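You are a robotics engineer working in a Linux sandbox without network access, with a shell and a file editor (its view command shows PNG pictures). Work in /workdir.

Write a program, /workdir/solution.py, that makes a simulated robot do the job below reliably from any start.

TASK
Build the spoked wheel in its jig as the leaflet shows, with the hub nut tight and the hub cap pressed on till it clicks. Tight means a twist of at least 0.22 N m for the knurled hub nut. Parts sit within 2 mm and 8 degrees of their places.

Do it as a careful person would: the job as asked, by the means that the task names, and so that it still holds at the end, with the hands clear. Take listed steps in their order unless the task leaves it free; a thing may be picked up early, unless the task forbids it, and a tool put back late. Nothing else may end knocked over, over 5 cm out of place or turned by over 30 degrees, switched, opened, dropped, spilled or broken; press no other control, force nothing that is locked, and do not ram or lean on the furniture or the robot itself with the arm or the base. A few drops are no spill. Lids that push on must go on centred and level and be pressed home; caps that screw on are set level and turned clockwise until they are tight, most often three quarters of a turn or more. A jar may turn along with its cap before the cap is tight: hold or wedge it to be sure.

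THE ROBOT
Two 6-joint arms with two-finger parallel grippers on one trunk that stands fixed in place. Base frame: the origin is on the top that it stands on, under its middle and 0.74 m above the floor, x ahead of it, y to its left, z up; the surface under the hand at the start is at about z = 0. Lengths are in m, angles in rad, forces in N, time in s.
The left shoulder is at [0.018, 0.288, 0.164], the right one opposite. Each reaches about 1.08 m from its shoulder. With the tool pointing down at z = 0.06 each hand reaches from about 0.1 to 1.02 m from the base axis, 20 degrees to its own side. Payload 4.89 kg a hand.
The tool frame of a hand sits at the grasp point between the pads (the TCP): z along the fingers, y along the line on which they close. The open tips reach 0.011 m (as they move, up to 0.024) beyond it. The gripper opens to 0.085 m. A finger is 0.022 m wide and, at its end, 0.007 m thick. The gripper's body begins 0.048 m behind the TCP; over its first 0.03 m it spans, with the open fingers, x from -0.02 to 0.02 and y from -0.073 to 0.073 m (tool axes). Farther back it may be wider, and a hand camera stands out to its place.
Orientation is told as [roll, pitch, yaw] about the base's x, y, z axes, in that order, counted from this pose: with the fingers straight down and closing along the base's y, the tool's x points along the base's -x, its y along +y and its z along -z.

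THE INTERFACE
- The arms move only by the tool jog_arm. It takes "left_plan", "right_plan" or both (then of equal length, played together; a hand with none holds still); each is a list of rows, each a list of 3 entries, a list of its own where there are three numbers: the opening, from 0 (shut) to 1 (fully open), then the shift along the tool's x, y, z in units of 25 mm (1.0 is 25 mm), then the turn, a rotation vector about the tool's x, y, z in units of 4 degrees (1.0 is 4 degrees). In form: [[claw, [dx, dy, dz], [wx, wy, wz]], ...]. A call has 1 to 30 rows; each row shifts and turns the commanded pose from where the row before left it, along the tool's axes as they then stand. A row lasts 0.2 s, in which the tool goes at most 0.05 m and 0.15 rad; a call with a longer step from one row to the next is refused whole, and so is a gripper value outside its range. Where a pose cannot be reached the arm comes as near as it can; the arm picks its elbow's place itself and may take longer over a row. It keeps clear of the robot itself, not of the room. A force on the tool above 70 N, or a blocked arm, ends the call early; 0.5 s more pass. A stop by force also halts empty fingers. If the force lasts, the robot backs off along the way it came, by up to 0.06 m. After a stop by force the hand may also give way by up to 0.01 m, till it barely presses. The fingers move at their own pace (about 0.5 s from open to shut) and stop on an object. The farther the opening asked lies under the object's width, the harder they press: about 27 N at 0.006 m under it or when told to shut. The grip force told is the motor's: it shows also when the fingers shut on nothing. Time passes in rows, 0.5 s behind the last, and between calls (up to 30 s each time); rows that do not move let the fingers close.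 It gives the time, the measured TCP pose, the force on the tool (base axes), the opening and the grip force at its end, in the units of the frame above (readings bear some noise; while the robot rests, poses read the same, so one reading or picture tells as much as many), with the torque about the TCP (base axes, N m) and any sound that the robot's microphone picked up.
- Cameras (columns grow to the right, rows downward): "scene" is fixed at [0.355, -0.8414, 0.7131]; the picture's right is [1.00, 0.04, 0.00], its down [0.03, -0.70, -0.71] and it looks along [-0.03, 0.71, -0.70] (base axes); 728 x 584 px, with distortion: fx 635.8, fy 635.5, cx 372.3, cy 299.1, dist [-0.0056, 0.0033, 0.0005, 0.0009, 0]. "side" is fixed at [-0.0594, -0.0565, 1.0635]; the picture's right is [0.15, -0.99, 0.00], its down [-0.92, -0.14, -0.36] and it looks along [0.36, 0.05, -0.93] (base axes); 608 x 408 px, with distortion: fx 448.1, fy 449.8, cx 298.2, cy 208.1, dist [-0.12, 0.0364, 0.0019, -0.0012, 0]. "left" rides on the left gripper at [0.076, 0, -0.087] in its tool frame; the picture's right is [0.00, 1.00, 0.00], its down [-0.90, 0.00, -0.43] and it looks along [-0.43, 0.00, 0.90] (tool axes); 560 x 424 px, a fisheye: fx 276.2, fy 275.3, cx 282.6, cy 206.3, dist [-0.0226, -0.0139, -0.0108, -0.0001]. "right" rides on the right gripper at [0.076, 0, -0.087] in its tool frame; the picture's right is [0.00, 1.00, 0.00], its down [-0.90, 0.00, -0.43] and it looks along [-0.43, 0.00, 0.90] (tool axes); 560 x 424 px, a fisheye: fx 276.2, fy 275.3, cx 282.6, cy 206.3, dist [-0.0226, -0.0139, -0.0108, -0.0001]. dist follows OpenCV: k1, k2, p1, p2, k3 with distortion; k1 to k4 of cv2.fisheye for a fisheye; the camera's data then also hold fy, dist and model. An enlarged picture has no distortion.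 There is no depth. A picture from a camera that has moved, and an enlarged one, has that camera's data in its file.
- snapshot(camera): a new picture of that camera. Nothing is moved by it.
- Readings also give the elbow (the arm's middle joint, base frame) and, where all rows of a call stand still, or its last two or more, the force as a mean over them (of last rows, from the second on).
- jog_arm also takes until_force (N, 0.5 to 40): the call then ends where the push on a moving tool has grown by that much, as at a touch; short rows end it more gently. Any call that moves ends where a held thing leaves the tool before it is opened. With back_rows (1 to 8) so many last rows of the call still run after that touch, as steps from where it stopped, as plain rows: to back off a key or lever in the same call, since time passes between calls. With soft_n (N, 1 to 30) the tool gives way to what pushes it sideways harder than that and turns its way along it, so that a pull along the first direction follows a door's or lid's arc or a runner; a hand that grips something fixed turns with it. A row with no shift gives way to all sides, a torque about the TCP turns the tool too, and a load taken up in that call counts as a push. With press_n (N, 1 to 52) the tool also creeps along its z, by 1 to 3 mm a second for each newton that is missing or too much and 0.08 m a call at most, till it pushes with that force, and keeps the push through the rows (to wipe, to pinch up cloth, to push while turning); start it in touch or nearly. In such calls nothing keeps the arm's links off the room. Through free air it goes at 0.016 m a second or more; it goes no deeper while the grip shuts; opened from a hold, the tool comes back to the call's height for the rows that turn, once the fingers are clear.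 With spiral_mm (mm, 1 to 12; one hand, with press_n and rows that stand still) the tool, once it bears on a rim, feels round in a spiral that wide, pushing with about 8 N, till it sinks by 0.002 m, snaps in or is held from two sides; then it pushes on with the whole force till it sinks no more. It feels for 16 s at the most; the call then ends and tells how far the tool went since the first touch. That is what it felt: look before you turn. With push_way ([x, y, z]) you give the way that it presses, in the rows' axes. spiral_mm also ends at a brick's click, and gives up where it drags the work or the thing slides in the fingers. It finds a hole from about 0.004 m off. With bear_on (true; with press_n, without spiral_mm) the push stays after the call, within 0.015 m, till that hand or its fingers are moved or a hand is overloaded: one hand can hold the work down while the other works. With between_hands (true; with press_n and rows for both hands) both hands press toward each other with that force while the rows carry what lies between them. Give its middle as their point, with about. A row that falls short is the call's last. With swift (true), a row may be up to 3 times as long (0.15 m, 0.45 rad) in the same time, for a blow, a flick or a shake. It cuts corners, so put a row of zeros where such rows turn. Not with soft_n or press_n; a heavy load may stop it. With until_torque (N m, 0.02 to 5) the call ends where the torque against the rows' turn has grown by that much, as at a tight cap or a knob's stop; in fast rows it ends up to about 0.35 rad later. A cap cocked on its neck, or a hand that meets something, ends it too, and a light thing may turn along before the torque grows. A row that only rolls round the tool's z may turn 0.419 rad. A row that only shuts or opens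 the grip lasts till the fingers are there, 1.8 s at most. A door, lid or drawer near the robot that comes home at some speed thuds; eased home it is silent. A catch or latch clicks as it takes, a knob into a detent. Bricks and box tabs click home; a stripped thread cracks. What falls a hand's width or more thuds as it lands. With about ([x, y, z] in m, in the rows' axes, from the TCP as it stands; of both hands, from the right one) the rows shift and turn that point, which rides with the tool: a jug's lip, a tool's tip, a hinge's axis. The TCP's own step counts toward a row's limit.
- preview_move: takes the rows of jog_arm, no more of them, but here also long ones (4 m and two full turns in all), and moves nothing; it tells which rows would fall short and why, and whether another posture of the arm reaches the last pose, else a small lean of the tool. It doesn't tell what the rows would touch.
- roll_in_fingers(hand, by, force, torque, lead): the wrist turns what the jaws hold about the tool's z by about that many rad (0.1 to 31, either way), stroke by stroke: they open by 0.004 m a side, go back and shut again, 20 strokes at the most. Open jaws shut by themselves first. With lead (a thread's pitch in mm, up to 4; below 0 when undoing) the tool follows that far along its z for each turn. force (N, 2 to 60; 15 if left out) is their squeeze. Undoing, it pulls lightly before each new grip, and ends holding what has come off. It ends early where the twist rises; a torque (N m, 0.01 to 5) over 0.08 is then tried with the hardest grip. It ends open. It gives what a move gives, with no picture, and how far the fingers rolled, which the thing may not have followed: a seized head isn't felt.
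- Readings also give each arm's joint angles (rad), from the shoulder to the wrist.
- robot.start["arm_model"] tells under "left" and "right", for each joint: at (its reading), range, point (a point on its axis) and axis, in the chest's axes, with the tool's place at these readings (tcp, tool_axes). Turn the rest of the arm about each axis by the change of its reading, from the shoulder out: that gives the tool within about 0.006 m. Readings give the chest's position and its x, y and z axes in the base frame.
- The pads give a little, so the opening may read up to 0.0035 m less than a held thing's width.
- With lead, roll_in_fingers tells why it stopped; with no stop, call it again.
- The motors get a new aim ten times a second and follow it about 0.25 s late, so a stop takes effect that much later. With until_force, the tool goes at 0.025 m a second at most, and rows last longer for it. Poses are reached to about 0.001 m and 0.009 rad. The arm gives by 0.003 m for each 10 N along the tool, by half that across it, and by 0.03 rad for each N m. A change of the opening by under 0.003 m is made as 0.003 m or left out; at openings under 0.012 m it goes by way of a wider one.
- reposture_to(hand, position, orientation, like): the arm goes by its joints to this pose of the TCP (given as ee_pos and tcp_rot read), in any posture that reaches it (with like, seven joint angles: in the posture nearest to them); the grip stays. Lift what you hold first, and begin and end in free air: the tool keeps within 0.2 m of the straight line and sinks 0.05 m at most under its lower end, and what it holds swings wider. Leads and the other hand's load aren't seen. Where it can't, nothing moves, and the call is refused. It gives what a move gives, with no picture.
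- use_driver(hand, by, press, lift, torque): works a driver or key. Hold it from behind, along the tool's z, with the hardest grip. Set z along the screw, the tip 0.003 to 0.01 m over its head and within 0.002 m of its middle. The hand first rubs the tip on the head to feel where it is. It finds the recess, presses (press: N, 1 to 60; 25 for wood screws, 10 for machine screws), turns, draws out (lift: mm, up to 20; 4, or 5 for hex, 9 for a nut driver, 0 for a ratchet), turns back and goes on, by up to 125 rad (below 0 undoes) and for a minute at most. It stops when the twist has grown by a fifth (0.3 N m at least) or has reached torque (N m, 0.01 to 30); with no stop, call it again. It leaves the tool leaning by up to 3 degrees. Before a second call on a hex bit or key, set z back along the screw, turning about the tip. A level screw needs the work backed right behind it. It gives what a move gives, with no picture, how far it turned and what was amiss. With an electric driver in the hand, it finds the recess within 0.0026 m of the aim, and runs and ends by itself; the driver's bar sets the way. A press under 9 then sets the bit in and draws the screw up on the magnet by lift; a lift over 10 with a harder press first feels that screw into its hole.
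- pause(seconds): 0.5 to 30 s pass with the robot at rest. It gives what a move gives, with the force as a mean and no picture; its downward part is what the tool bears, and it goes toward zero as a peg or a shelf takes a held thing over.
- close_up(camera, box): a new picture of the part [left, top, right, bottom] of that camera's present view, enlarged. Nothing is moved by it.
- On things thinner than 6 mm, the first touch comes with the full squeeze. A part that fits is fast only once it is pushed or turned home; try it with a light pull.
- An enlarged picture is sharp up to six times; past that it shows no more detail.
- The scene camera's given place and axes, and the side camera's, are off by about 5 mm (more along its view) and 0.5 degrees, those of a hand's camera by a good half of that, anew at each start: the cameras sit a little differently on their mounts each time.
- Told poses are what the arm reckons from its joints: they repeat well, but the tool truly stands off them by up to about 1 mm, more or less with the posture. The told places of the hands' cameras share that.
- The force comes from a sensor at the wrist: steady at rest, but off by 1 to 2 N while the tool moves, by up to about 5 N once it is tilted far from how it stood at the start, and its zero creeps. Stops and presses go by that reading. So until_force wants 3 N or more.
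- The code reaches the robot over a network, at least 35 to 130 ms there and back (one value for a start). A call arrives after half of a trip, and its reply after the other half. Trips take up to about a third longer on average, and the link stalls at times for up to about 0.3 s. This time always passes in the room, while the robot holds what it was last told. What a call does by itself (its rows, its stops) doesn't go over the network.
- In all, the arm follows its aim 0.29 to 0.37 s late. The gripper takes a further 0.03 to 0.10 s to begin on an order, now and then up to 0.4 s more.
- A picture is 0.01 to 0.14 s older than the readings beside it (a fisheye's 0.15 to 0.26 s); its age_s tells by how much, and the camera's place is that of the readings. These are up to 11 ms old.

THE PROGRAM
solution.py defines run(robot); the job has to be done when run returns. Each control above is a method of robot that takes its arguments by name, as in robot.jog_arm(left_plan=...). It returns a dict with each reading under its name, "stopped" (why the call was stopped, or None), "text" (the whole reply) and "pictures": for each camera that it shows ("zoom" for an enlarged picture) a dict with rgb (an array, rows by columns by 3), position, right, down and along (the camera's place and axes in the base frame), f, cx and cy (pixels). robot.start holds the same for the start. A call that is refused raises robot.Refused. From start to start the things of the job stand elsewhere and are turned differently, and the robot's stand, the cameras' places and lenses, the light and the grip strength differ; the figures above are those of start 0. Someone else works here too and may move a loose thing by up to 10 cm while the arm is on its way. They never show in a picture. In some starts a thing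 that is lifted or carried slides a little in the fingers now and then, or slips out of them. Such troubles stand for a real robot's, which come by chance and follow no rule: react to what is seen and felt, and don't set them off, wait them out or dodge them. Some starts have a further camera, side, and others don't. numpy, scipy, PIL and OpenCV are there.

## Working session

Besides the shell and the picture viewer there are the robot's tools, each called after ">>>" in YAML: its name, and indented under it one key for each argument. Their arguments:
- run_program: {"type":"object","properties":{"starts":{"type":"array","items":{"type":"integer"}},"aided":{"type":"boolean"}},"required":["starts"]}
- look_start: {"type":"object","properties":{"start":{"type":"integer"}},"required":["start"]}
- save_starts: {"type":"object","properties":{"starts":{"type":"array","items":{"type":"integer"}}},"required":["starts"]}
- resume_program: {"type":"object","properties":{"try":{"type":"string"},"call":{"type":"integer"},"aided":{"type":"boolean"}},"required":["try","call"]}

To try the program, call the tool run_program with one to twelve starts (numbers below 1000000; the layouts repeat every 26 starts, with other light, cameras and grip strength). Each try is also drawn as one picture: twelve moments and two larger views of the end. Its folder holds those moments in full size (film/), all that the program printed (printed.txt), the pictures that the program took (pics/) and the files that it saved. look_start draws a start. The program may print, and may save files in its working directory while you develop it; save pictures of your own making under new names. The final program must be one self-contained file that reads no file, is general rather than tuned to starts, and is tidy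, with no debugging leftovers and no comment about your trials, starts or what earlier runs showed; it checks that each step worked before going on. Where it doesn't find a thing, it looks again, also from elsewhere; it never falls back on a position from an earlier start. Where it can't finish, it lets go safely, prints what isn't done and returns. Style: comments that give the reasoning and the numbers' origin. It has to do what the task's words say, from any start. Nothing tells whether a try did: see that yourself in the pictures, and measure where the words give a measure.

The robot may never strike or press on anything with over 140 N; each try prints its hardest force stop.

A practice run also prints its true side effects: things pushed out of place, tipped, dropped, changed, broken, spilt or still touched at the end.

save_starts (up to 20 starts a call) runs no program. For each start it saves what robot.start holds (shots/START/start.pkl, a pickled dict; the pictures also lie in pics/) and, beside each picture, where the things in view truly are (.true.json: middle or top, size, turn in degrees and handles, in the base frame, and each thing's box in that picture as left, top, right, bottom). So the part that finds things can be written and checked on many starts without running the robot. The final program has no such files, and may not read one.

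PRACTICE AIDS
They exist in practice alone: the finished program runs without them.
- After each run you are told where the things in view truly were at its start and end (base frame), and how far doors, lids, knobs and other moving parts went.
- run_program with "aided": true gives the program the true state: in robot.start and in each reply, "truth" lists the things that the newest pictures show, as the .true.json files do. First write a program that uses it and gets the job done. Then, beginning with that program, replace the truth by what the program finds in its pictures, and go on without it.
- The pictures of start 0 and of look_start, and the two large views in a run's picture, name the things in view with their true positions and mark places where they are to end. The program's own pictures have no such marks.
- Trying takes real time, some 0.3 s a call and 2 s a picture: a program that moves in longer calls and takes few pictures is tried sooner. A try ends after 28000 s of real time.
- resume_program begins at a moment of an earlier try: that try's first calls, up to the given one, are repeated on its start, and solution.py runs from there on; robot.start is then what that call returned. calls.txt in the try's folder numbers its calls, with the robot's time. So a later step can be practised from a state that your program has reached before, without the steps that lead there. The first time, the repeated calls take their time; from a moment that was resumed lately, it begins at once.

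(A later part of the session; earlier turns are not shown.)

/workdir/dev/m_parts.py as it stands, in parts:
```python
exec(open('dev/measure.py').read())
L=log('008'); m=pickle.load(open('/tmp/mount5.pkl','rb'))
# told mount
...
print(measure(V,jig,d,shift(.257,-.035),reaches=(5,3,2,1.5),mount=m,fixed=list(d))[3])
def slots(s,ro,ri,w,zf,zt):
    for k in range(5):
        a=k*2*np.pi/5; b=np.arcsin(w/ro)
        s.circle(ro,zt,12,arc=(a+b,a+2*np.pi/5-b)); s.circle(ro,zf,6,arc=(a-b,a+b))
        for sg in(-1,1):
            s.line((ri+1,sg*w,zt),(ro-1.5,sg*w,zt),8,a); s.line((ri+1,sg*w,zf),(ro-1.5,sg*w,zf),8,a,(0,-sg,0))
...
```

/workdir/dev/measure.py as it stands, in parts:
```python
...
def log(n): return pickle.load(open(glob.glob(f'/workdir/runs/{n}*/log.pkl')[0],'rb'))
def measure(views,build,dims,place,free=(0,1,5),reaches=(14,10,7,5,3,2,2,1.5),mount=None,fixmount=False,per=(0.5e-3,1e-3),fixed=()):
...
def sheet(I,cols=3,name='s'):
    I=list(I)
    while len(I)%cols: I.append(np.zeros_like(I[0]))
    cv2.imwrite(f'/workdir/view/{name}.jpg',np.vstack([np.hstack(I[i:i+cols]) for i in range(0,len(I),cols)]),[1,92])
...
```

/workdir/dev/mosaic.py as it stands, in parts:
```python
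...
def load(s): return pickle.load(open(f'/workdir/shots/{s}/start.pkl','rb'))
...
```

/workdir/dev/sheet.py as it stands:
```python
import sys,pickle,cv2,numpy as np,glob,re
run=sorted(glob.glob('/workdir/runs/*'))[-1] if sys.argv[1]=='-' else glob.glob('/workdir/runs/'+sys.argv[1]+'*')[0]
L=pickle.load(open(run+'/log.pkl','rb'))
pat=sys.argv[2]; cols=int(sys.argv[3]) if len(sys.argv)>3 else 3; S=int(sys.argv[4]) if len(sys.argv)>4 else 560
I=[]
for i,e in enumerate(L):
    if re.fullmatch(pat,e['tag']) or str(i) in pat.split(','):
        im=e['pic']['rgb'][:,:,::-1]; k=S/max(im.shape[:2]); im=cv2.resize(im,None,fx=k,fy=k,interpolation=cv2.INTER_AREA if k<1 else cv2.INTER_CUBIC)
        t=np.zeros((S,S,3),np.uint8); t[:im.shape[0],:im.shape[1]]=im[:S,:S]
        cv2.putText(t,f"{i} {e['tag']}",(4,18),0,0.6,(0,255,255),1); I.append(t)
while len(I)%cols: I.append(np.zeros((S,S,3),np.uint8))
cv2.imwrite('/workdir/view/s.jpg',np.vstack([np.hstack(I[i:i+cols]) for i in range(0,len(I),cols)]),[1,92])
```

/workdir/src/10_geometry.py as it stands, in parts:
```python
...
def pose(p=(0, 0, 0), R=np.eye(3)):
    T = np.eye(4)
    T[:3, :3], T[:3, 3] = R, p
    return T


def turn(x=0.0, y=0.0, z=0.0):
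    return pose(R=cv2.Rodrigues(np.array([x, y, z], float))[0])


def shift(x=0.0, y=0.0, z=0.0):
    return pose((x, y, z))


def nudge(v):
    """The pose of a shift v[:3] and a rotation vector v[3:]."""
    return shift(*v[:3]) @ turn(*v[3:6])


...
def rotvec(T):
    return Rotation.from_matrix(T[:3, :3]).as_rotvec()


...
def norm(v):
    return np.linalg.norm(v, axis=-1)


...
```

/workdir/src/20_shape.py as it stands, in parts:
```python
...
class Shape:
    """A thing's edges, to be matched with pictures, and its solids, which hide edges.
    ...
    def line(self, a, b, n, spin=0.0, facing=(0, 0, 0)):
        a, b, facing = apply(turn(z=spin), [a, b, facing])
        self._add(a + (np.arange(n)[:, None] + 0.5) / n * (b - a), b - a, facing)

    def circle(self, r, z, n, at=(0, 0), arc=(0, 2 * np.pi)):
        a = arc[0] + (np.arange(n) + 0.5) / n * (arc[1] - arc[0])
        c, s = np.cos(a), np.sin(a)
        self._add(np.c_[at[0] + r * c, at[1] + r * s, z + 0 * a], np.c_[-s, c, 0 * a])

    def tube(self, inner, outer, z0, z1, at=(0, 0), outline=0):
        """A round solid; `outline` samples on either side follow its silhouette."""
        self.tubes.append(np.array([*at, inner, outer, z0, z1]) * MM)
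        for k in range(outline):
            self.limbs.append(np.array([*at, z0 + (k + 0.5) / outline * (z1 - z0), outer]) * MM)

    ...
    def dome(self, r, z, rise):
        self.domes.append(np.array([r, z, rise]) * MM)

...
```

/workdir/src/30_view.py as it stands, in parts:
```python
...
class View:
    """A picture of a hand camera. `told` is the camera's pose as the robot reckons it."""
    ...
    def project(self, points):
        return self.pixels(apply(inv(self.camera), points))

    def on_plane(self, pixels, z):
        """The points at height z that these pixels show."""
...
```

View /workdir/view/s.jpg

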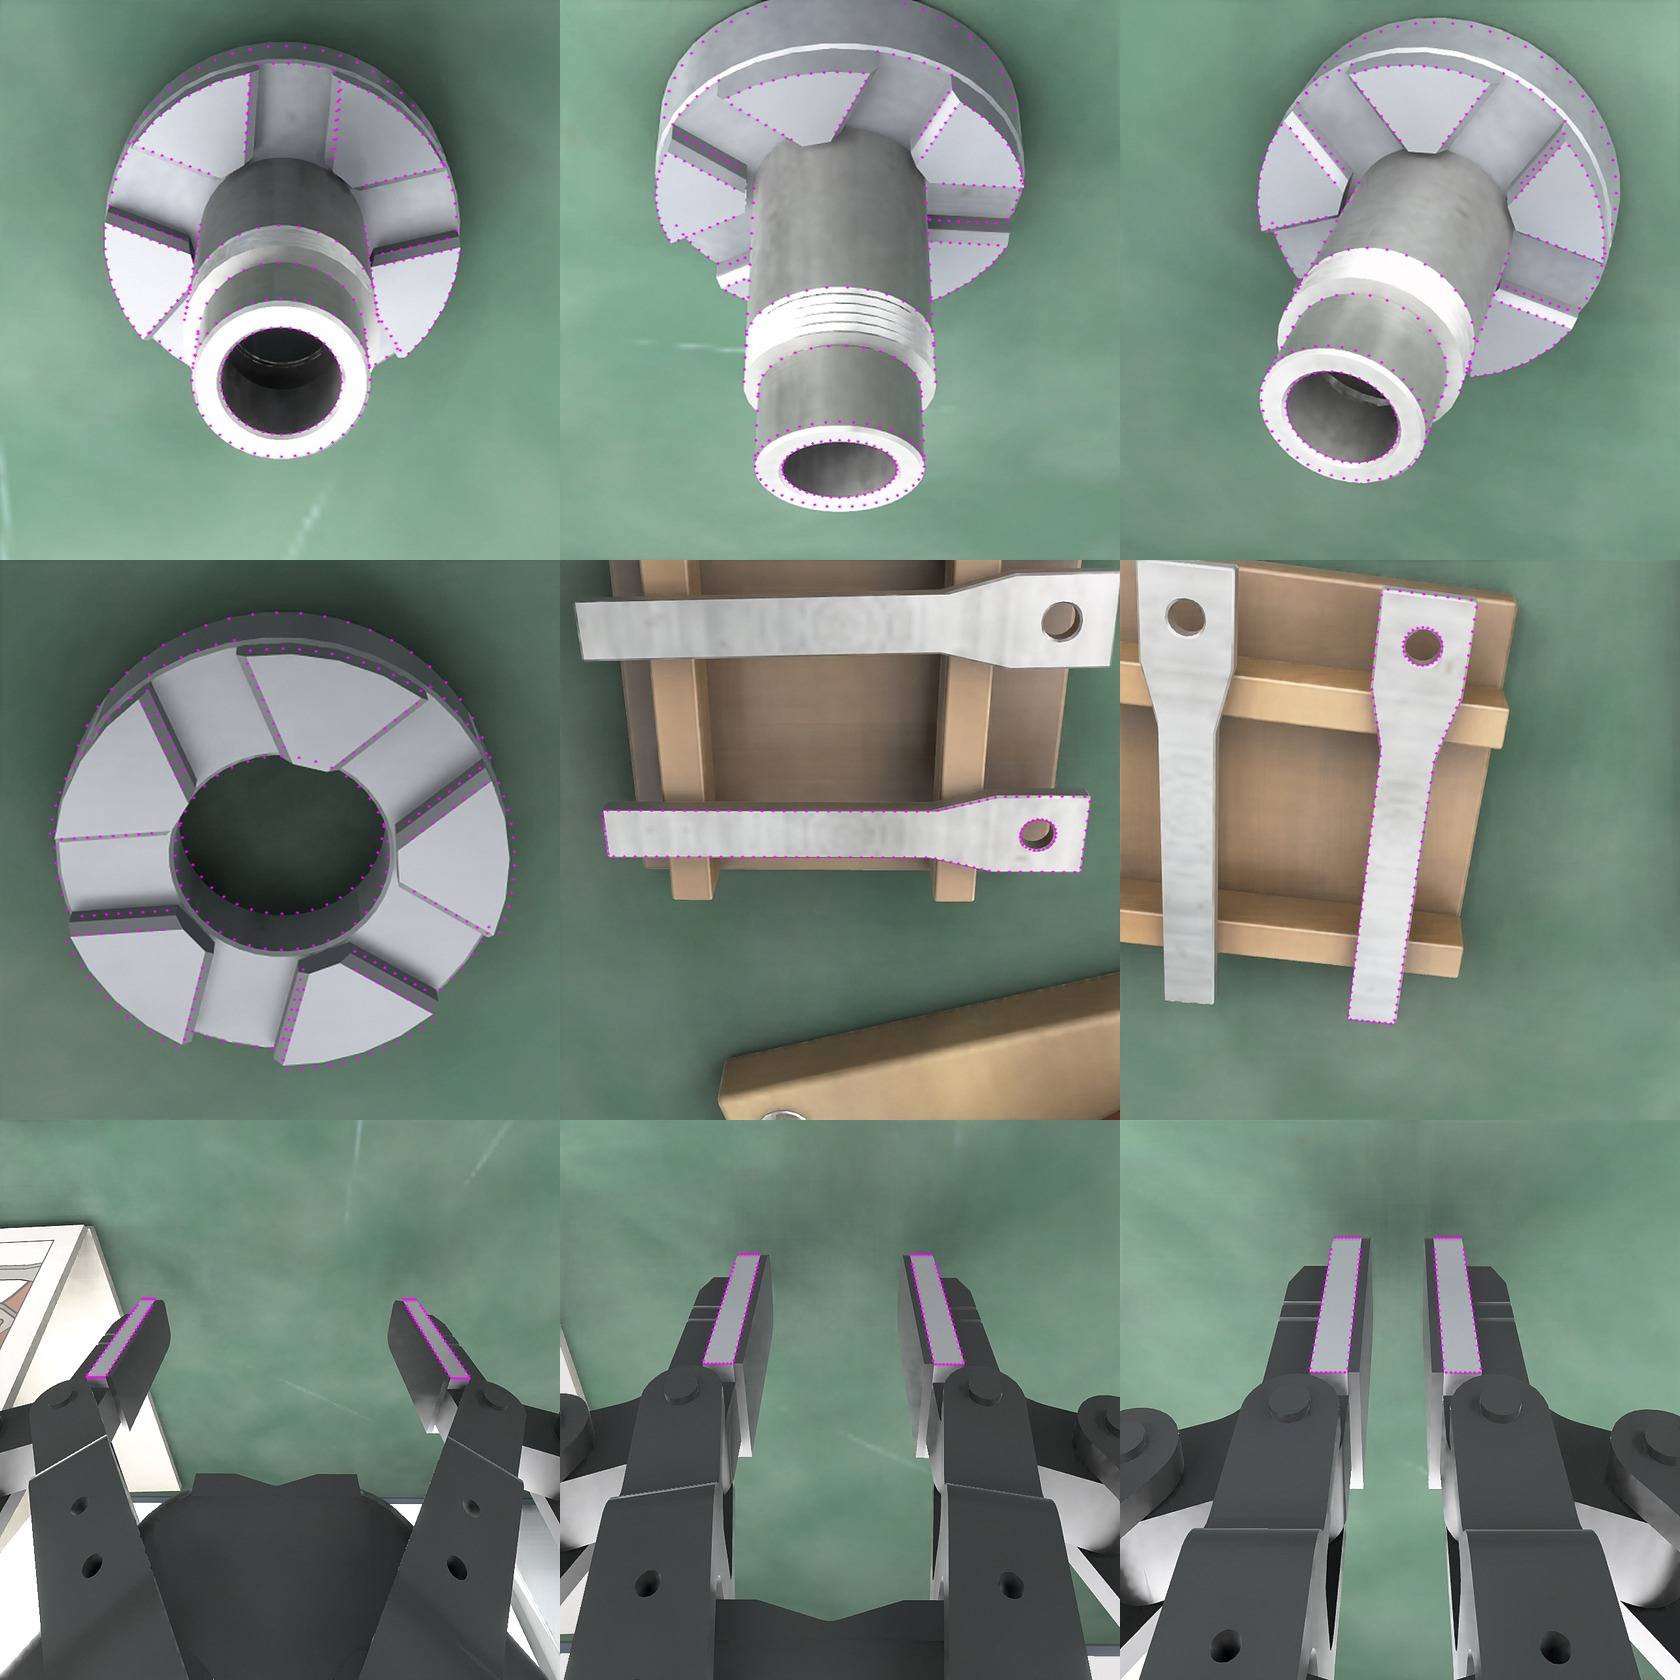

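```bash
cd /workdir; cat > /tmp/m.py <<'E'
exec(open('dev/measure.py').read())
L=log('008')
E=[e for e in L if e['tag'].endswith('full') and e['hand']=='left']
def f(x):
    r=[]
    for e in E:
        D=shift(*x[6:9])@pose(*e['pose'])@nudge(x[:6]); C=View(e['pic']).told
        r.append(np.r_[D[:3,3]-C[:3,3],rotvec(D@inv(C))*.2])
    return np.ravel(r)*1e3
s=least_squares(f,np.r_[.076,0,-.086,rotvec(turn(y=-.445)@turn(z=np.pi/2)),0,0,0]); print(s.x*1e3,nudge(s.x[:6])*10); print(s.fun.reshape(-1,6)*[1,1,1,5,5,5])
for e in E[:12]:
    T=View(e['pic']).told@inv(nudge(s.x[:6])); print(T[:3,3]*1e3,e['pose'][0]*1e3,np.degrees(Rotation.from_matrix(T[:3,:3]@np.diag([-1,1,-1])).as_euler('xyz')))
E
python3 /tmp/m.py
```

```text
[  76.346    0.053  -86.813 -349.042 -349.562 1542.401    0.698   -0.218   -0.746] [[-0.    -9.024 -4.308  0.763]
 [10.     0.001 -0.003  0.001]
 [ 0.003 -4.308  9.024 -0.868]
 [ 0.     0.     0.    10.   ]]
[[-0.048  0.035  0.067  0.519 -0.058 -0.269]
 [ 0.126 -0.065 -0.181  0.595  1.091  0.059]
 [ 0.052  0.135  0.267  0.48   0.433  0.345]
 [-0.048  0.035  0.067  0.93   0.166  0.174]
 [-0.048  0.135 -0.033  0.783 -0.281 -0.059]
 [-0.048 -0.165 -0.333  0.647 -0.372  0.321]
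 [ 0.052 -0.065 -0.133  0.69   0.076  0.081]
 [-0.348  0.035  0.067  0.69  -0.148  0.131]
 [ 0.126  0.035  0.019  0.992  0.958 -0.324]
 [-0.224  0.027  0.107  0.791  1.593  0.791]
 [-0.007  0.155 -0.281  0.287  0.851 -0.252]
 [ 0.185  0.195  0.045 -0.002  2.139  0.486]
 [ 0.244 -0.075 -0.233  0.602  2.159  0.453]
 [-0.011 -0.063 -0.106  0.724  1.145  0.114]
 [-0.222  0.379  0.137  1.121  0.452 -0.748]
 [-0.121  0.088 -0.086  0.537 -0.136 -0.758]
 [ 0.285 -0.277  0.129  1.209 -0.048  0.656]
 [-0.132  0.05   0.205  1.322  0.917 -0.231]
 [-0.132  0.05   0.205  1.322  0.893 -0.292]
 [ 0.201 -0.229  0.071  0.752  1.441  1.199]
 [ 0.08   0.007 -0.13   0.835  0.686 -1.437]
 [-0.015 -0.272 -0.033  1.549  0.45  -0.541]
 [-0.038  0.092  0.114  0.914 -0.361  1.365]
 [-0.001 -0.249  0.066  1.517  1.449 -0.287]
 [ 0.091  0.009 -0.016  1.96   1.324  0.11 ]]
[470.841 300.423  33.983] [470.1 300.7  34.8] [-0.03   0.003  0.015]
[470.567 299.291  33.918] [469.9 299.5  34.4] [-0.034  0.052 -0.003]
[469.684 300.179  33.92 ] [469.  300.6  34.9] [-0.028 -0.025 -0.02 ]
[470.461 299.153  34.3  ] [469.7 299.5  35.1] [-0.053 -0.01  -0.01 ]
[470.622 299.884  33.766] [469.9 300.3  34.5] [-0.045  0.016  0.003]
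[470.514 300.167  34.659] [469.8 300.3  35.1] [-0.037  0.021 -0.018]
[469.953 299.281  33.693] [469.3 299.5  34.3] [-0.04  -0.004 -0.005]
[471.233 300.077  33.876] [470.2 300.4  34.7] [-0.04   0.008 -0.008]
[282.356 -34.814 148.808] [281.7 -34.5 149.5] [-0.057  0.06   0.018]
[226.004 -35.467 156.212] [225.  -35.1 156.9] [ -0.049 -22.666   0.088]
[261.699 -75.997 119.757] [260.9 -75.6 120.2] [  0.163   0.098 -89.997]
[262.03  -97.313 166.91 ] [261.3 -96.9 167.7] [  0.133  22.918 -89.873]
```

```bash
cd /workdir; cat > src/40_kinematics.py <<'E'
# --------------------------------------------------------------------------
# The arms' geometry, as robot.start["arm_model"] gives it. The left arm is
# the right one's mirror image. Of the seven readings the third is no joint.
# --------------------------------------------------------------------------

SIDES = ("left", "right")
MIRROR = {"right": np.eye(4), "left": np.diag([1.0, -1.0, 1.0, 1.0])}
SHOULDER = np.array([0.06, -0.42, 0.164])
UPPER_ARM, FOREARM, WRIST_ASIDE, WRIST_AHEAD, WRIST_TO_TCP = 0.425, 0.392, 0.134, 0.1, 0.242
FINGERS_DOWN = turn(y=np.pi)
CAMERA_MOUNT = shift(0.0763, 0, -0.0868) @ turn(y=-0.4454) @ turn(z=np.pi / 2)
WIDE_OPEN = 0.085


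def tool_at(side, joints):
    base, upper, elbow, wrist, lean, roll = joints
    pitch = upper + elbow - wrist
    centre = (UPPER_ARM * np.sin(upper) + FOREARM * np.sin(upper + elbow) + WRIST_AHEAD * np.cos(pitch),
              WRIST_ASIDE,
              UPPER_ARM * np.cos(upper) + FOREARM * np.cos(upper + elbow) - WRIST_AHEAD * np.sin(pitch))
    tool = (shift(*SHOULDER) @ turn(z=base) @ shift(*centre) @ turn(y=pitch) @ turn(x=np.pi / 2 - lean)
            @ turn(z=-roll) @ FINGERS_DOWN @ shift(z=WRIST_TO_TCP))
    return MIRROR[side] @ tool @ MIRROR[side]


def joints_for(side, tool):
    """The elbow-up posture for a tool pose, or None where it is out of comfortable reach."""
    tool = MIRROR[side] @ tool @ MIRROR[side]
    centre = tool[:3, 3] - WRIST_TO_TCP * tool[:3, 2] - SHOULDER
    out = norm(centre[:2])
    if out < 0.26:      # nearer than this, the hand meets its own shoulder
        return None
    base = np.arctan2(centre[1], centre[0]) - np.arcsin(WRIST_ASIDE / out)
    M = turn(z=-base) @ tool @ FINGERS_DOWN
    pitch, lean, roll = np.arctan2(M[0, 2], M[2, 2]), np.arccos(-M[1, 2]), np.arctan2(-M[1, 0], M[1, 1])
    ahead = np.sqrt(out ** 2 - WRIST_ASIDE ** 2) - WRIST_AHEAD * np.cos(pitch)
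    above = centre[2] + WRIST_AHEAD * np.sin(pitch)
    bend = (ahead ** 2 + above ** 2 - UPPER_ARM ** 2 - FOREARM ** 2) / (2 * UPPER_ARM * FOREARM)
    if not np.cos(2.8) < bend < np.cos(0.3) or abs(lean - np.pi / 2) > 1.2:
        return None
    elbow = np.arccos(bend)
    upper = np.arctan2(ahead, above) - np.arctan2(FOREARM * np.sin(elbow), UPPER_ARM + FOREARM * bend)
    return np.array([base, upper, elbow, upper + elbow - pitch, lean, roll])


def tip_reach(opening):
    """How far the fingertips stand beyond the TCP: the links swing forward as they close.

    Measured by touching the table with these openings.
    """
    return np.interp(opening / MM, [10, 20, 30, 42, 57, 70, 85], [24.3, 24.2, 23.5, 22.2, 19.5, 16.1, 11.0]) * MM


def fingers_down(x, y, z, yaw=0.0, pitch=0.0):
    return shift(x, y, z) @ turn(z=yaw) @ turn(y=pitch) @ FINGERS_DOWN


def straight(start, end, step=0.04, turn_step=0.13):
    """Poses from start (left out) to end, within a row's limits of 0.05 m and 0.15 rad."""
    way, spin = end[:3, 3] - start[:3, 3], rotvec(inv(start) @ end)
    n = int(np.ceil(max(norm(way) / step, norm(spin) / turn_step, 1e-6)))
    return [shift(*way * k / n) @ start @ turn(*spin * k / n) for k in range(1, n + 1)]


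def swept(side, start, end):
    """Like straight(), but the wrist rolls the way round that keeps it off its stop. None if out of reach."""
    first, last = joints_for(side, start), joints_for(side, end)
    if first is None or last is None:
        return None
    sense = 1 if side == "right" else -1
    a, b = start @ turn(z=-sense * first[5]), end @ turn(z=-sense * last[5])
    way, spin = b[:3, 3] - a[:3, 3], rotvec(inv(a) @ b)
    roll = sense * (last[5] - first[5])
    n = int(np.ceil(max(norm(way) / 0.04, norm(spin + roll * UP) / 0.13, 1e-6)))
    return [shift(*way * k / n) @ a @ turn(*spin * k / n) @ turn(z=sense * first[5] + roll * k / n)
            for k in range(1, n + 1)]


E
cat > /tmp/arm0.py <<'E'
import pickle
np.set_printoptions(precision=4,suppress=True,linewidth=200)
LOG=[]
class Arm:
    def __init__(s,robot,side,st): s.robot=robot; s.side=side; s.st=st; s.claw=WIDE_OPEN; s.lens=View(robot.start['pictures'][side])
    @property
    def tool(s): return pose(s.st[s.side+'_ee_pos'],Rotation.from_euler('xyz',s.st[s.side+'_tcp_rot']).as_matrix())@FINGERS_DOWN
    @property
    def joints(s): return np.delete(s.st[s.side+'_joint angles'],2)
    def follow(s,poses,**kw):
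        rows=[]
        for a,b in zip([s.tool]+poses,poses):
            d=inv(a)@b; rows.append([s.claw/WIDE_OPEN,(d[:3,3]/0.025).tolist(),(np.degrees(rotvec(d))/4).tolist()])
        for i in range(0,len(rows),30):
            r=s.robot.jog_arm(**{s.side+'_plan':rows[i:i+30]},**kw); s.st.update(r)
            if r['stopped']: print('STOP',r['stopped'])
        e=inv(poses[-1])@s.tool
        if norm(e[:3,3])>0.003: print('ERR',e[:3,3],r['text'][-300:])
    def go(s,T): s.follow(swept(s.side,s.tool,T)+[T])
    def byj(s,q):
        q0=s.joints; n=int(np.ceil(abs(q-q0).max()/0.06)); s.follow([tool_at(s.side,q0+(q-q0)*k/n) for k in range(1,n+1)]); print(s.joints,s.st['t'])
    def zoom(s,c,rad,tag):
        s.lens.camera=s.tool@CAMERA_MOUNT; u=s.lens.project(c); h=276*rad/norm(c-s.lens.camera[:3,3])
        box=np.clip(np.r_[u-h,u+h],0,[560,424,560,424]).astype(int).tolist()
        p=s.robot.close_up(camera=s.side,box=box)['pictures']['zoom']; LOG.append(dict(tag=tag,hand=s.side,pic=p,tool=s.tool,op=s.st[s.side+'_opening']))
    def snap(s,tag,cam=None):
        cam=cam or s.side
        p=s.robot.snapshot(camera=cam)['pictures'][cam]; LOG.append(dict(tag=tag,hand=s.side,pic=p,tool=s.tool,op=s.st[s.side+'_opening']))
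    def look(s,c,rad,tag,yaw=0,pitch=0,dist=0.07,off=0):
        c=np.array(c); s.go(fingers_down(*c,yaw,pitch)@shift(-off,0,-dist)); s.zoom(c,rad,tag)
PARK=np.array([1.48,0,0.35,0.35,np.pi/2,0])
E
cat src/10* src/20* src/30* src/40* /tmp/arm0.py - > solution.py <<'E'
def run(robot):
    st=dict(robot.start); Lf,R=Arm(robot,'left',st),Arm(robot,'right',st)
    try:
        Lf.go(fingers_down(.38,.28,.38)); Lf.byj(PARK*[0.3,1,1,1,1,1]); Lf.byj(PARK)
        R.go(fingers_down(.38,-.28,.38)); R.snap('survey'); R.snap('ext','scene'); R.snap('ext','side')
        v=View(LOG[0]['pic']); im=v.rgb.astype(float)+5; m=(im[...,0]>1.55*im[...,1])&(im[...,0]>1.6*im[...,2])&(im[...,0]>50)
        P=v.on_plane(np.argwhere(m)[:,::-1],0.04); P=P[abs(P[:,1])<.2]; J=np.r_[(np.percentile(P,1,0)+np.percentile(P,99,0))[:2]/2,0.02]; print(J)
        for yaw,pitch,d,off in ((0,0,0.13,0.02),(0,-0.4,0.14,0.02),(1.57,0,0.1,0.04),(1.57,0.5,0.16,0.0),(3.14,0,0.13,0.02),(0.8,-0.5,0.15,0),(-1.57,0,0.13,0.02),(-1.57,0.5,0.17,0.0),(0,0,.25,.02)):
            R.look(J,0.115,'jig',yaw,pitch,d,off)
            if pitch==0: R.zoom(R.tool[:3,3],0.06,'pads')
        R.go(fingers_down(.3,0.1,.3,1.57)); R.snap('survey'); R.snap('ext','scene')
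        R.go(fingers_down(.2,0.0,.3,2.8)); R.snap('survey')
        R.go(fingers_down(.38,-.28,.2))
        for c,rad,tag in (([0.366,-0.218,0.005],0.035,'cover'),([0.464,-0.27,0.018],0.028,'bush'),([0.408,-0.426,0.006],0.028,'nut')):
            for yaw,pitch in ((0,0),(0,-.55),(1.57,0),(2.6,0)): R.look(c,rad,tag,yaw,pitch,0.085 if pitch else 0.065) if joints_for('right',fingers_down(*c,yaw,pitch)@shift(0,0,-.085)) is not None else None
            R.go(fingers_down(.4,-.3,.15))
        for yaw,pitch in ((0,0),(0.3,-.55),(1.57,0)): R.look([0.489,-0.208,0.012],.024,'cap',yaw,pitch,0.08)
        R.go(fingers_down(.4,-.3,.15))
        for d in [(.3,0,0)]*10+[(0,.3,0)]*10:
            T=shift(*np.array(d)*MM)@R.tool; R.follow([T]); print(st['right_ee_pos'],end='')
        for d in [(.003,0,0)]*8+[(0,.003,0)]*8:
            T=R.tool@turn(*d); R.follow([T]); print(st['right_tcp_rot'],end='')
    except Exception as e:
        import traceback; print(traceback.format_exc())
    finally: pickle.dump(LOG,open('log.pkl','wb'))
E
```

```text
(no output)
```

>>> run_program:
  starts: [6]

```text
start 6: the program ran to its end; ended at 139 s after 102 calls; force stops 0; side effects: none; picture: runs/010_start6/film.png
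truly, at the start (base frame, m): wheel hub middle [0.437, 0.33, 0.031], turned -10.0 degrees; slotted hub ring middle [0.303, 0.384, 0.008], turned -40.0 degrees; hub cover middle [0.366, -0.218, 0.005], turned -155.0 degrees; steel spoke middle [0.185, 0.295, 0.022], turned -25.0 degrees; steel spoke middle [0.169, 0.26, 0.022], turned -25.0 degrees; steel spoke middle [0.153, 0.224, 0.022], turned -24.0 degrees; steel spoke middle [0.137, 0.189, 0.022], turned -23.0 degrees; steel spoke middle [0.121, 0.153, 0.022], turned -24.0 degrees; steel spoke middle [0.184, -0.21, 0.022], turned 8.0 degrees; steel spoke middle [0.188, -0.249, 0.022], turned 6.0 degrees; steel spoke middle [0.193, -0.288, 0.022], turned 5.0 degrees; steel spoke middle [0.197, -0.326, 0.022], turned 6.0 degrees; steel spoke middle [0.202, -0.365, 0.022], turned 8.0 degrees; flanged axle bush middle [0.464, -0.27, 0.018], turned 20.0 degrees; knurled hub nut middle [0.408, -0.426, 0.006], turned 128.0 degrees; domed hub cap middle [0.489, -0.208, 0.012], turned -111.0 degrees
truly, at the end (base frame, m): wheel hub middle [0.437, 0.33, 0.031], turned -10.0 degrees; slotted hub ring middle [0.303, 0.384, 0.008], turned -40.0 degrees; hub cover middle [0.366, -0.218, 0.005], turned -155.0 degrees; steel spoke middle [0.185, 0.295, 0.022], turned -25.0 degrees; steel spoke middle [0.169, 0.26, 0.022], turned -25.0 degrees; steel spoke middle [0.153, 0.224, 0.022], turned -24.0 degrees; steel spoke middle [0.184, -0.21, 0.022], turned 8.0 degrees; steel spoke middle [0.188, -0.249, 0.022], turned 6.0 degrees; steel spoke middle [0.193, -0.288, 0.022], turned 5.0 degrees; steel spoke middle [0.197, -0.326, 0.022], turned 6.0 degrees; steel spoke middle [0.202, -0.365, 0.022], turned 8.0 degrees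; flanged axle bush middle [0.464, -0.27, 0.018], turned 20.0 degrees; knurled hub nut middle [0.408, -0.426, 0.006], turned 128.0 degrees; domed hub cap middle [0.489, -0.208, 0.012], turned -111.0 degrees; peg board middle [0.356, -0.32, 0.01], turned -90.0 degrees; spoke rack middle [0.193, -0.288, 0.01], turned -83.0 degrees
[ 0.44   0.002  0.347  0.349  1.567 -0.003] 8.0
[1.484 0.005 0.342 0.346 1.574 0.005] 12.3
[ 0.3009 -0.0354  0.02  ]
[0.3999, -0.3003, 0.1506][0.4009, -0.3, 0.1505][0.4008, -0.3, 0.1505][0.4008, -0.3, 0.1505][0.4014, -0.2999, 0.1505][0.4017, -0.2997, 0.1507][0.4017, -0.2997, 0.1508][0.4021, -0.3006, 0.1507][0.4031, -0.3002, 0.1505][0.4031, -0.3002, 0.1506][0.403, -0.3002, 0.1506][0.4027, -0.2994, 0.1506][0.4027, -0.2994, 0.1505][0.4027, -0.2994, 0.1506][0.4027, -0.2994, 0.1506][0.4033, -0.2982, 0.1503][0.4033, -0.2982, 0.1503][0.4033, -0.2982, 0.1503][0.403, -0.2972, 0.1504][0.403, -0.2973, 0.1504][0.0, -0.001, -0.002][-0.009, -0.005, -0.002][-0.009, -0.005, -0.002][-0.009, -0.005, -0.002][-0.019, 0.0, -0.002][-0.019, 0.0, -0.002][-0.019, 0.0, -0.002][-0.028, -0.002, -0.002][-0.028, -0.002, -0.002][-0.032, 0.005, -0.002][-0.032, 0.005, -0.002][-0.032, 0.005, -0.002][-0.025, 0.017, -0.002][-0.025, 0.017, -0.002][-0.025, 0.017, -0.002][-0.028, 0.024, -0.002]
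```

```bash
cd /workdir; python3 dev/sheet.py - 'survey|ext|bush' 4 450
```

```text
(no output)
```

View /workdir/view/s.jpg

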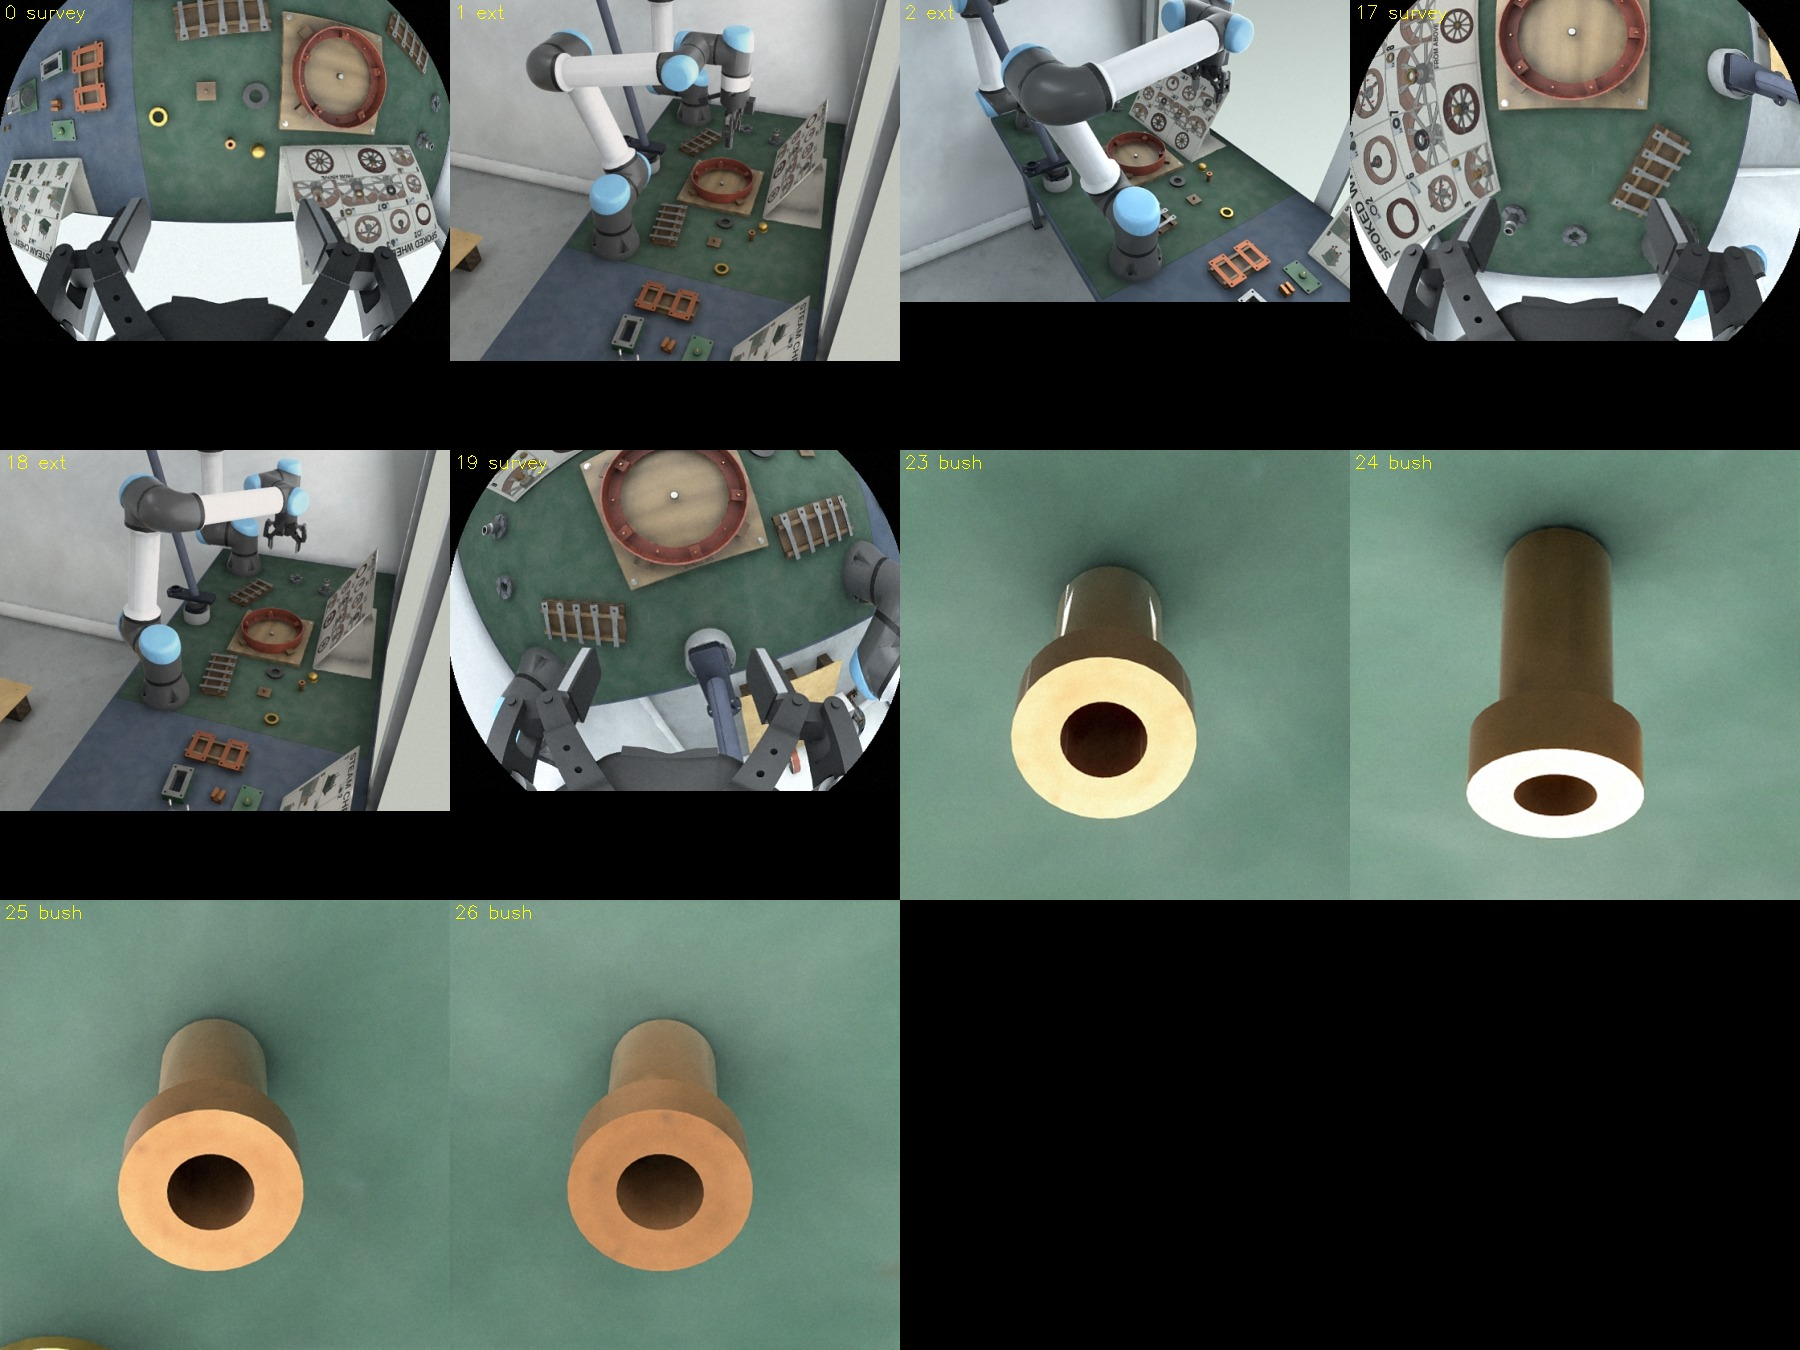

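```bash
cd /workdir; cat > dev/m2.py <<'E'
exec(open('dev/measure.py').read().replace(",nv),1]",",nv),0.03]")); exec(open('src/40_kinematics.py').read())
exec('def slots'+open('dev/m_parts.py').read().split('def slots')[1].split('I=[]')[0])
def V(L,tag):
    out=[]
    for e in L:
        if e['tag']==tag:
            v=View(e['pic']); T=v.told@inv(CAMERA_MOUNT); T[:3,3]=e['tool'][:3,3] if 'tool' in e else e['pose'][0]; v.told=T@CAMERA_MOUNT; out.append(v)
    return out
d0=dict(rim=109.79,rimin=106.75,zrim=58.6,ledge=86.71,zledge=26.7,pr=95.98,zlow=35.62,zhigh=52.12,tip=1.52,pinr=2.46,zblock=43.47,bin_=87,bw=8.84,ctip=5.5,zc=26.06,cr=6.97,bx=129.3,by=129.3,zb=15)
def pads(x,yi,yo,z0,z1):
    s=Shape()
    for sg in(-1,1):
        for y in(yi,yo): s.line((x,sg*y,z0),(x,sg*y,z1-3),20)
        for z in(z0,z1): s.line((x,sg*yi,z),(x,sg*yo,z),8)
    return s
kw=dict(fixmount=True,per=(.3e-3,.5e-3))
def dopads(v,m):
    v.told=CAMERA_MOUNT; measure([v],pads,dict(x=11,yi=44.1,yo=49.2,z0=-26,z1=8.5),np.eye(4),free=(1,),mount=m,fixmount=True,per=(1e-6,1e-6),fixed=('x',),reaches=(8,5,3,2,2))
L=log('010'); I=[]
d,P,m,per,i=measure(V(L,'jig'),jig,d0,shift(.3009,-.0354),reaches=(12,9,6,5,4,3,3,2,2,1.5),fixed=list(d0))
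d,P,m,per,i=measure(V(L,'jig'),jig,d0,P,reaches=(3,2,2,1.5),mount=m); I+=i[:1]; print(abs(per).max(0))
for v in V(L,'pads')[:2]: dopads(v,m)
def washer(ro,ri,h,rf):
    s=Shape(); s.tube(ri,ro,0,h); s.circle(rf,0,60); s.circle(ri,0,40); s.circle(ro,h,97); s.circle(ri,h,50); return s
def bush(rs,rf,ri,zf,h,r0):
    s=Shape(); s.tube(0,rs,1.5,zf,outline=10); s.tube(ri,rf,zf,h,outline=4); s.circle(r0,0,30); s.circle(rf,zf,40); s.circle(rf,h,50); s.circle(ri,h,30); return s
def cap(rl,zl,r,zd,rise):
    s=Shape(); s.tube(0,rl,0,zl); s.circle(rl,0,50); s.circle(rl,zl,50); s.circle(r,zl,50); s.tube(0,r,zl,zd,outline=6); s.dome(r,zd,rise); return s
I+=measure(V(L,'cover'),washer,dict(ro=28,ri=14,h=9,rf=28),shift(.366,-.218),free=(0,1,2),mount=m,**kw)[4][1:2]
I+=measure(V(L,'nut'),washer,dict(ro=20.7,ri=13.3,h=11,rf=20.7),shift(.408,-.426),free=(0,1,2),mount=m,**kw)[4][1:2]
I+=measure(V(L,'bush'),bush,dict(rs=7,rf=10.5,ri=5,zf=28,h=36,r0=6.8),shift(.464,-.27),free=(0,1,2),mount=m,**kw)[4][1:2]
I+=measure(V(L,'cap'),cap,dict(rl=16,zl=2,r=14.5,zd=15,rise=8),shift(.489,-.208),free=(0,1,2),mount=m,**kw)[4][:2]
L=log('008')
d,P,m,per,i=measure(V(L,'jigq'),jig,d0,shift(.2563,-.0347),reaches=(8,5,3,2,2,1.5),mount=pickle.load(open('/tmp/mount5.pkl','rb')))
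dopads(V(L,'fingers')[0],m)
def slots2(s,ro,rt,ri,w,wf,zf,zt):
    s.circle(ro,0,60); s.circle(ro,zf-.5,70)
    for k in range(5):
        a=k*2*np.pi/5; b=np.arcsin(w/rt)
        s.circle(rt,zt,12,arc=(a+b,a+2*np.pi/5-b)); s.box((19,-6,zf),(26.5,6,zt),a+np.pi/5); s.box((23.5,-9.5,zf),(25.5,9.5,zt),a+np.pi/5); s.box((14.5,-2.5,zf),(19,2.5,zt),a+np.pi/5)
        for sg in(-1,1):
            s.line((ri+1,sg*w,zt),(rt-1.5,sg*w,zt),8,a); s.line((ri+1,sg*wf,zf),(rt-1.5,sg*wf,zf),8,a,(0,-sg,0))
def ring(ro,rt,w,wf,zf,zt,ri):
    s=Shape(); s.circle(ri,0,40); s.circle(ri,zf-.5,40); s.tube(ri,ro,0,zf-.5); slots2(s,ro,rt,ri,w,wf,zf,zt); return s
def hub(ro,rt,w,wf,zf,zt,rb,zth,zth1,rn,ri,top):
    s=Shape(); s.tube(0,ro,0,zf-.5); slots2(s,ro,rt,rb,w,wf,zf,zt); s.tube(0,rb,zf,zth1-1,outline=14); s.circle(rb,zth,30);s.circle(rn,zth1,30); s.tube(ri,rn,zth1,top,outline=5); s.circle(rn,top,40); s.circle(ri,top,40); return s
I+=measure(V(L,'ring'),ring,dict(ro=28,rt=27.5,w=6.7,wf=5.6,zf=12,zt=16.5,ri=13.6),shift(.366,.214)@turn(z=np.radians(-14)),free=(0,1,2,5),mount=m,**kw)[4][:2]
I+=measure(V(L,'hub')[:3],hub,dict(ro=28,rt=27.5,w=6.7,wf=5.6,zf=12,zt=16.5,rb=13,zth=42,zth1=50,rn=11,ri=7.5,top=61.5),shift(.3285,.3823)@turn(z=np.radians(176)),free=(0,1,2,5),mount=m,**kw)[4][1:2]
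sheet(I)
E
time python3 dev/m2.py
```

```text
{'rim': 109.79, 'rimin': 106.75, 'zrim': 58.6, 'ledge': 86.71, 'zledge': 26.7, 'pr': 95.98, 'zlow': 35.62, 'zhigh': 52.12, 'tip': 1.52, 'pinr': 2.46, 'zblock': 43.47, 'bin_': 87.0, 'bw': 8.84, 'ctip': 5.5, 'zc': 26.06, 'cr': 6.97, 'bx': 129.3, 'by': 129.3, 'zb': 15.0}
place [305.855 -35.389  -0.   ] -0.016657752400759774 mount [ 2.558  0.451  1.985 -2.161 -1.653  0.473] bloom -0.026986935406291518 mad 0.19841227737386152
{'rim': 109.74, 'rimin': 106.98, 'zrim': 58.9, 'ledge': 86.88, 'zledge': 26.27, 'pr': 96.21, 'zlow': 35.36, 'zhigh': 51.96, 'tip': 1.5, 'pinr': 2.5, 'zblock': 43.37, 'bin_': 87.25, 'bw': 8.84, 'ctip': 5.44, 'zc': 25.69, 'cr': 7.04, 'bx': 129.77, 'by': 129.79, 'zb': 14.39}
place [305.913 -35.4    -0.   ] -0.01599685090091102 mount [ 2.591  0.509  1.566 -2.216 -1.712  0.419] bloom 0.005540551058558815 mad 0.17469136550272685
[0.33  0.204 0.922 0.936 0.739 1.061]
{'x': 11.0, 'yi': 44.33, 'yo': 49.38, 'z0': -26.41, 'z1': 7.78}
place [-0.    -0.044 -0.   ] 1.6548891166371058e-08 mount [ 2.591  0.509  1.566 -2.216 -1.712  0.419] bloom 0.0004700279969313209 mad 0.03915972247346819
{'x': 11.0, 'yi': 44.33, 'yo': 49.39, 'z0': -26.37, 'z1': 7.78}
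place [-0.    -0.041 -0.   ] 2.392850171647352e-08 mount [ 2.591  0.509  1.566 -2.216 -1.712  0.419] bloom 1.145794602726456e-05 mad 0.03840262101306324
{'ro': 27.75, 'ri': 13.55, 'h': 7.02, 'rf': 28.04}
place [ 365.997 -218.16     1.798] 9.611746811353465e-18 mount [ 2.591  0.509  1.566 -2.216 -1.712  0.419] bloom -0.00046530880957558745 mad 0.4801659256614531
{'ro': 21.0, 'ri': 13.39, 'h': 11.03, 'rf': 20.93}
place [ 407.14  -425.634    0.298] -8.54838845519111e-18 mount [ 2.591  0.509  1.566 -2.216 -1.712  0.419] bloom -0.00010853306631270556 mad 0.2582366084758977
{'rs': 7.09, 'rf': 10.52, 'ri': 4.95, 'zf': 27.51, 'h': 35.58, 'r0': 6.75}
place [ 463.739 -270.221    0.805] -3.176663989344538e-14 mount [ 2.591  0.509  1.566 -2.216 -1.712  0.419] bloom 0.003272018801274435 mad 0.11193906903592907
{'rl': 16.57, 'zl': 3.01, 'r': 15.54, 'zd': 14.72, 'rise': 9.24}
place [ 488.682 -207.812   -0.084] 2.1874920971674185e-14 mount [ 2.591  0.509  1.566 -2.216 -1.712  0.419] bloom -0.00012051544170772294 mad 0.28004386341547244
{'rim': 109.97, 'rimin': 106.93, 'zrim': 58.42, 'ledge': 86.85, 'zledge': 26.4, 'pr': 96.14, 'zlow': 35.35, 'zhigh': 51.88, 'tip': 1.52, 'pinr': 2.47, 'zblock': 43.21, 'bin_': 87.14, 'bw': 8.85, 'ctip': 5.51, 'zc': 25.78, 'cr': 6.98, 'bx': 129.57, 'by': 129.43, 'zb': 14.68}
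place [256.222 -34.681  -0.   ] -0.01999135775404045 mount [ 1.042 -0.001  4.719 -0.936 -3.705 -1.535] bloom -0.006963057752813598 mad 0.15500490404687414
{'x': 11.0, 'yi': 44.34, 'yo': 49.4, 'z0': -26.46, 'z1': 8.26}
place [-0.    -0.004 -0.   ] 3.921573016345281e-09 mount [ 1.042 -0.001  4.719 -0.936 -3.705 -1.535] bloom -3.3122670654606616e-05 mad 0.03529400080527558
{'ro': 27.98, 'rt': 27.46, 'w': 6.68, 'wf': 5.45, 'zf': 10.5, 'zt': 15.03, 'ri': 13.43}
place [366.04  214.38    1.747] -13.606618226099467 mount [ 1.042 -0.001  4.719 -0.936 -3.705 -1.535] bloom 0.00176580097897019 mad 0.08245915972517379
{'ro': 28.01, 'rt': 27.49, 'w': 6.69, 'wf': 5.46, 'zf': 11.48, 'zt': 16.03, 'rb': 13.01, 'zth': 41.04, 'zth1': 49.04, 'rn': 11.01, 'ri': 7.45, 'top': 61.09}
place [328.413 382.253   0.447] 175.70481143031586 mount [ 1.042 -0.001  4.719 -0.936 -3.705 -1.535] bloom 0.0019616014712713764 mad 0.10529937723619821
real	0m15.328s
user	0m19.016s
sys	0m0.336s
```

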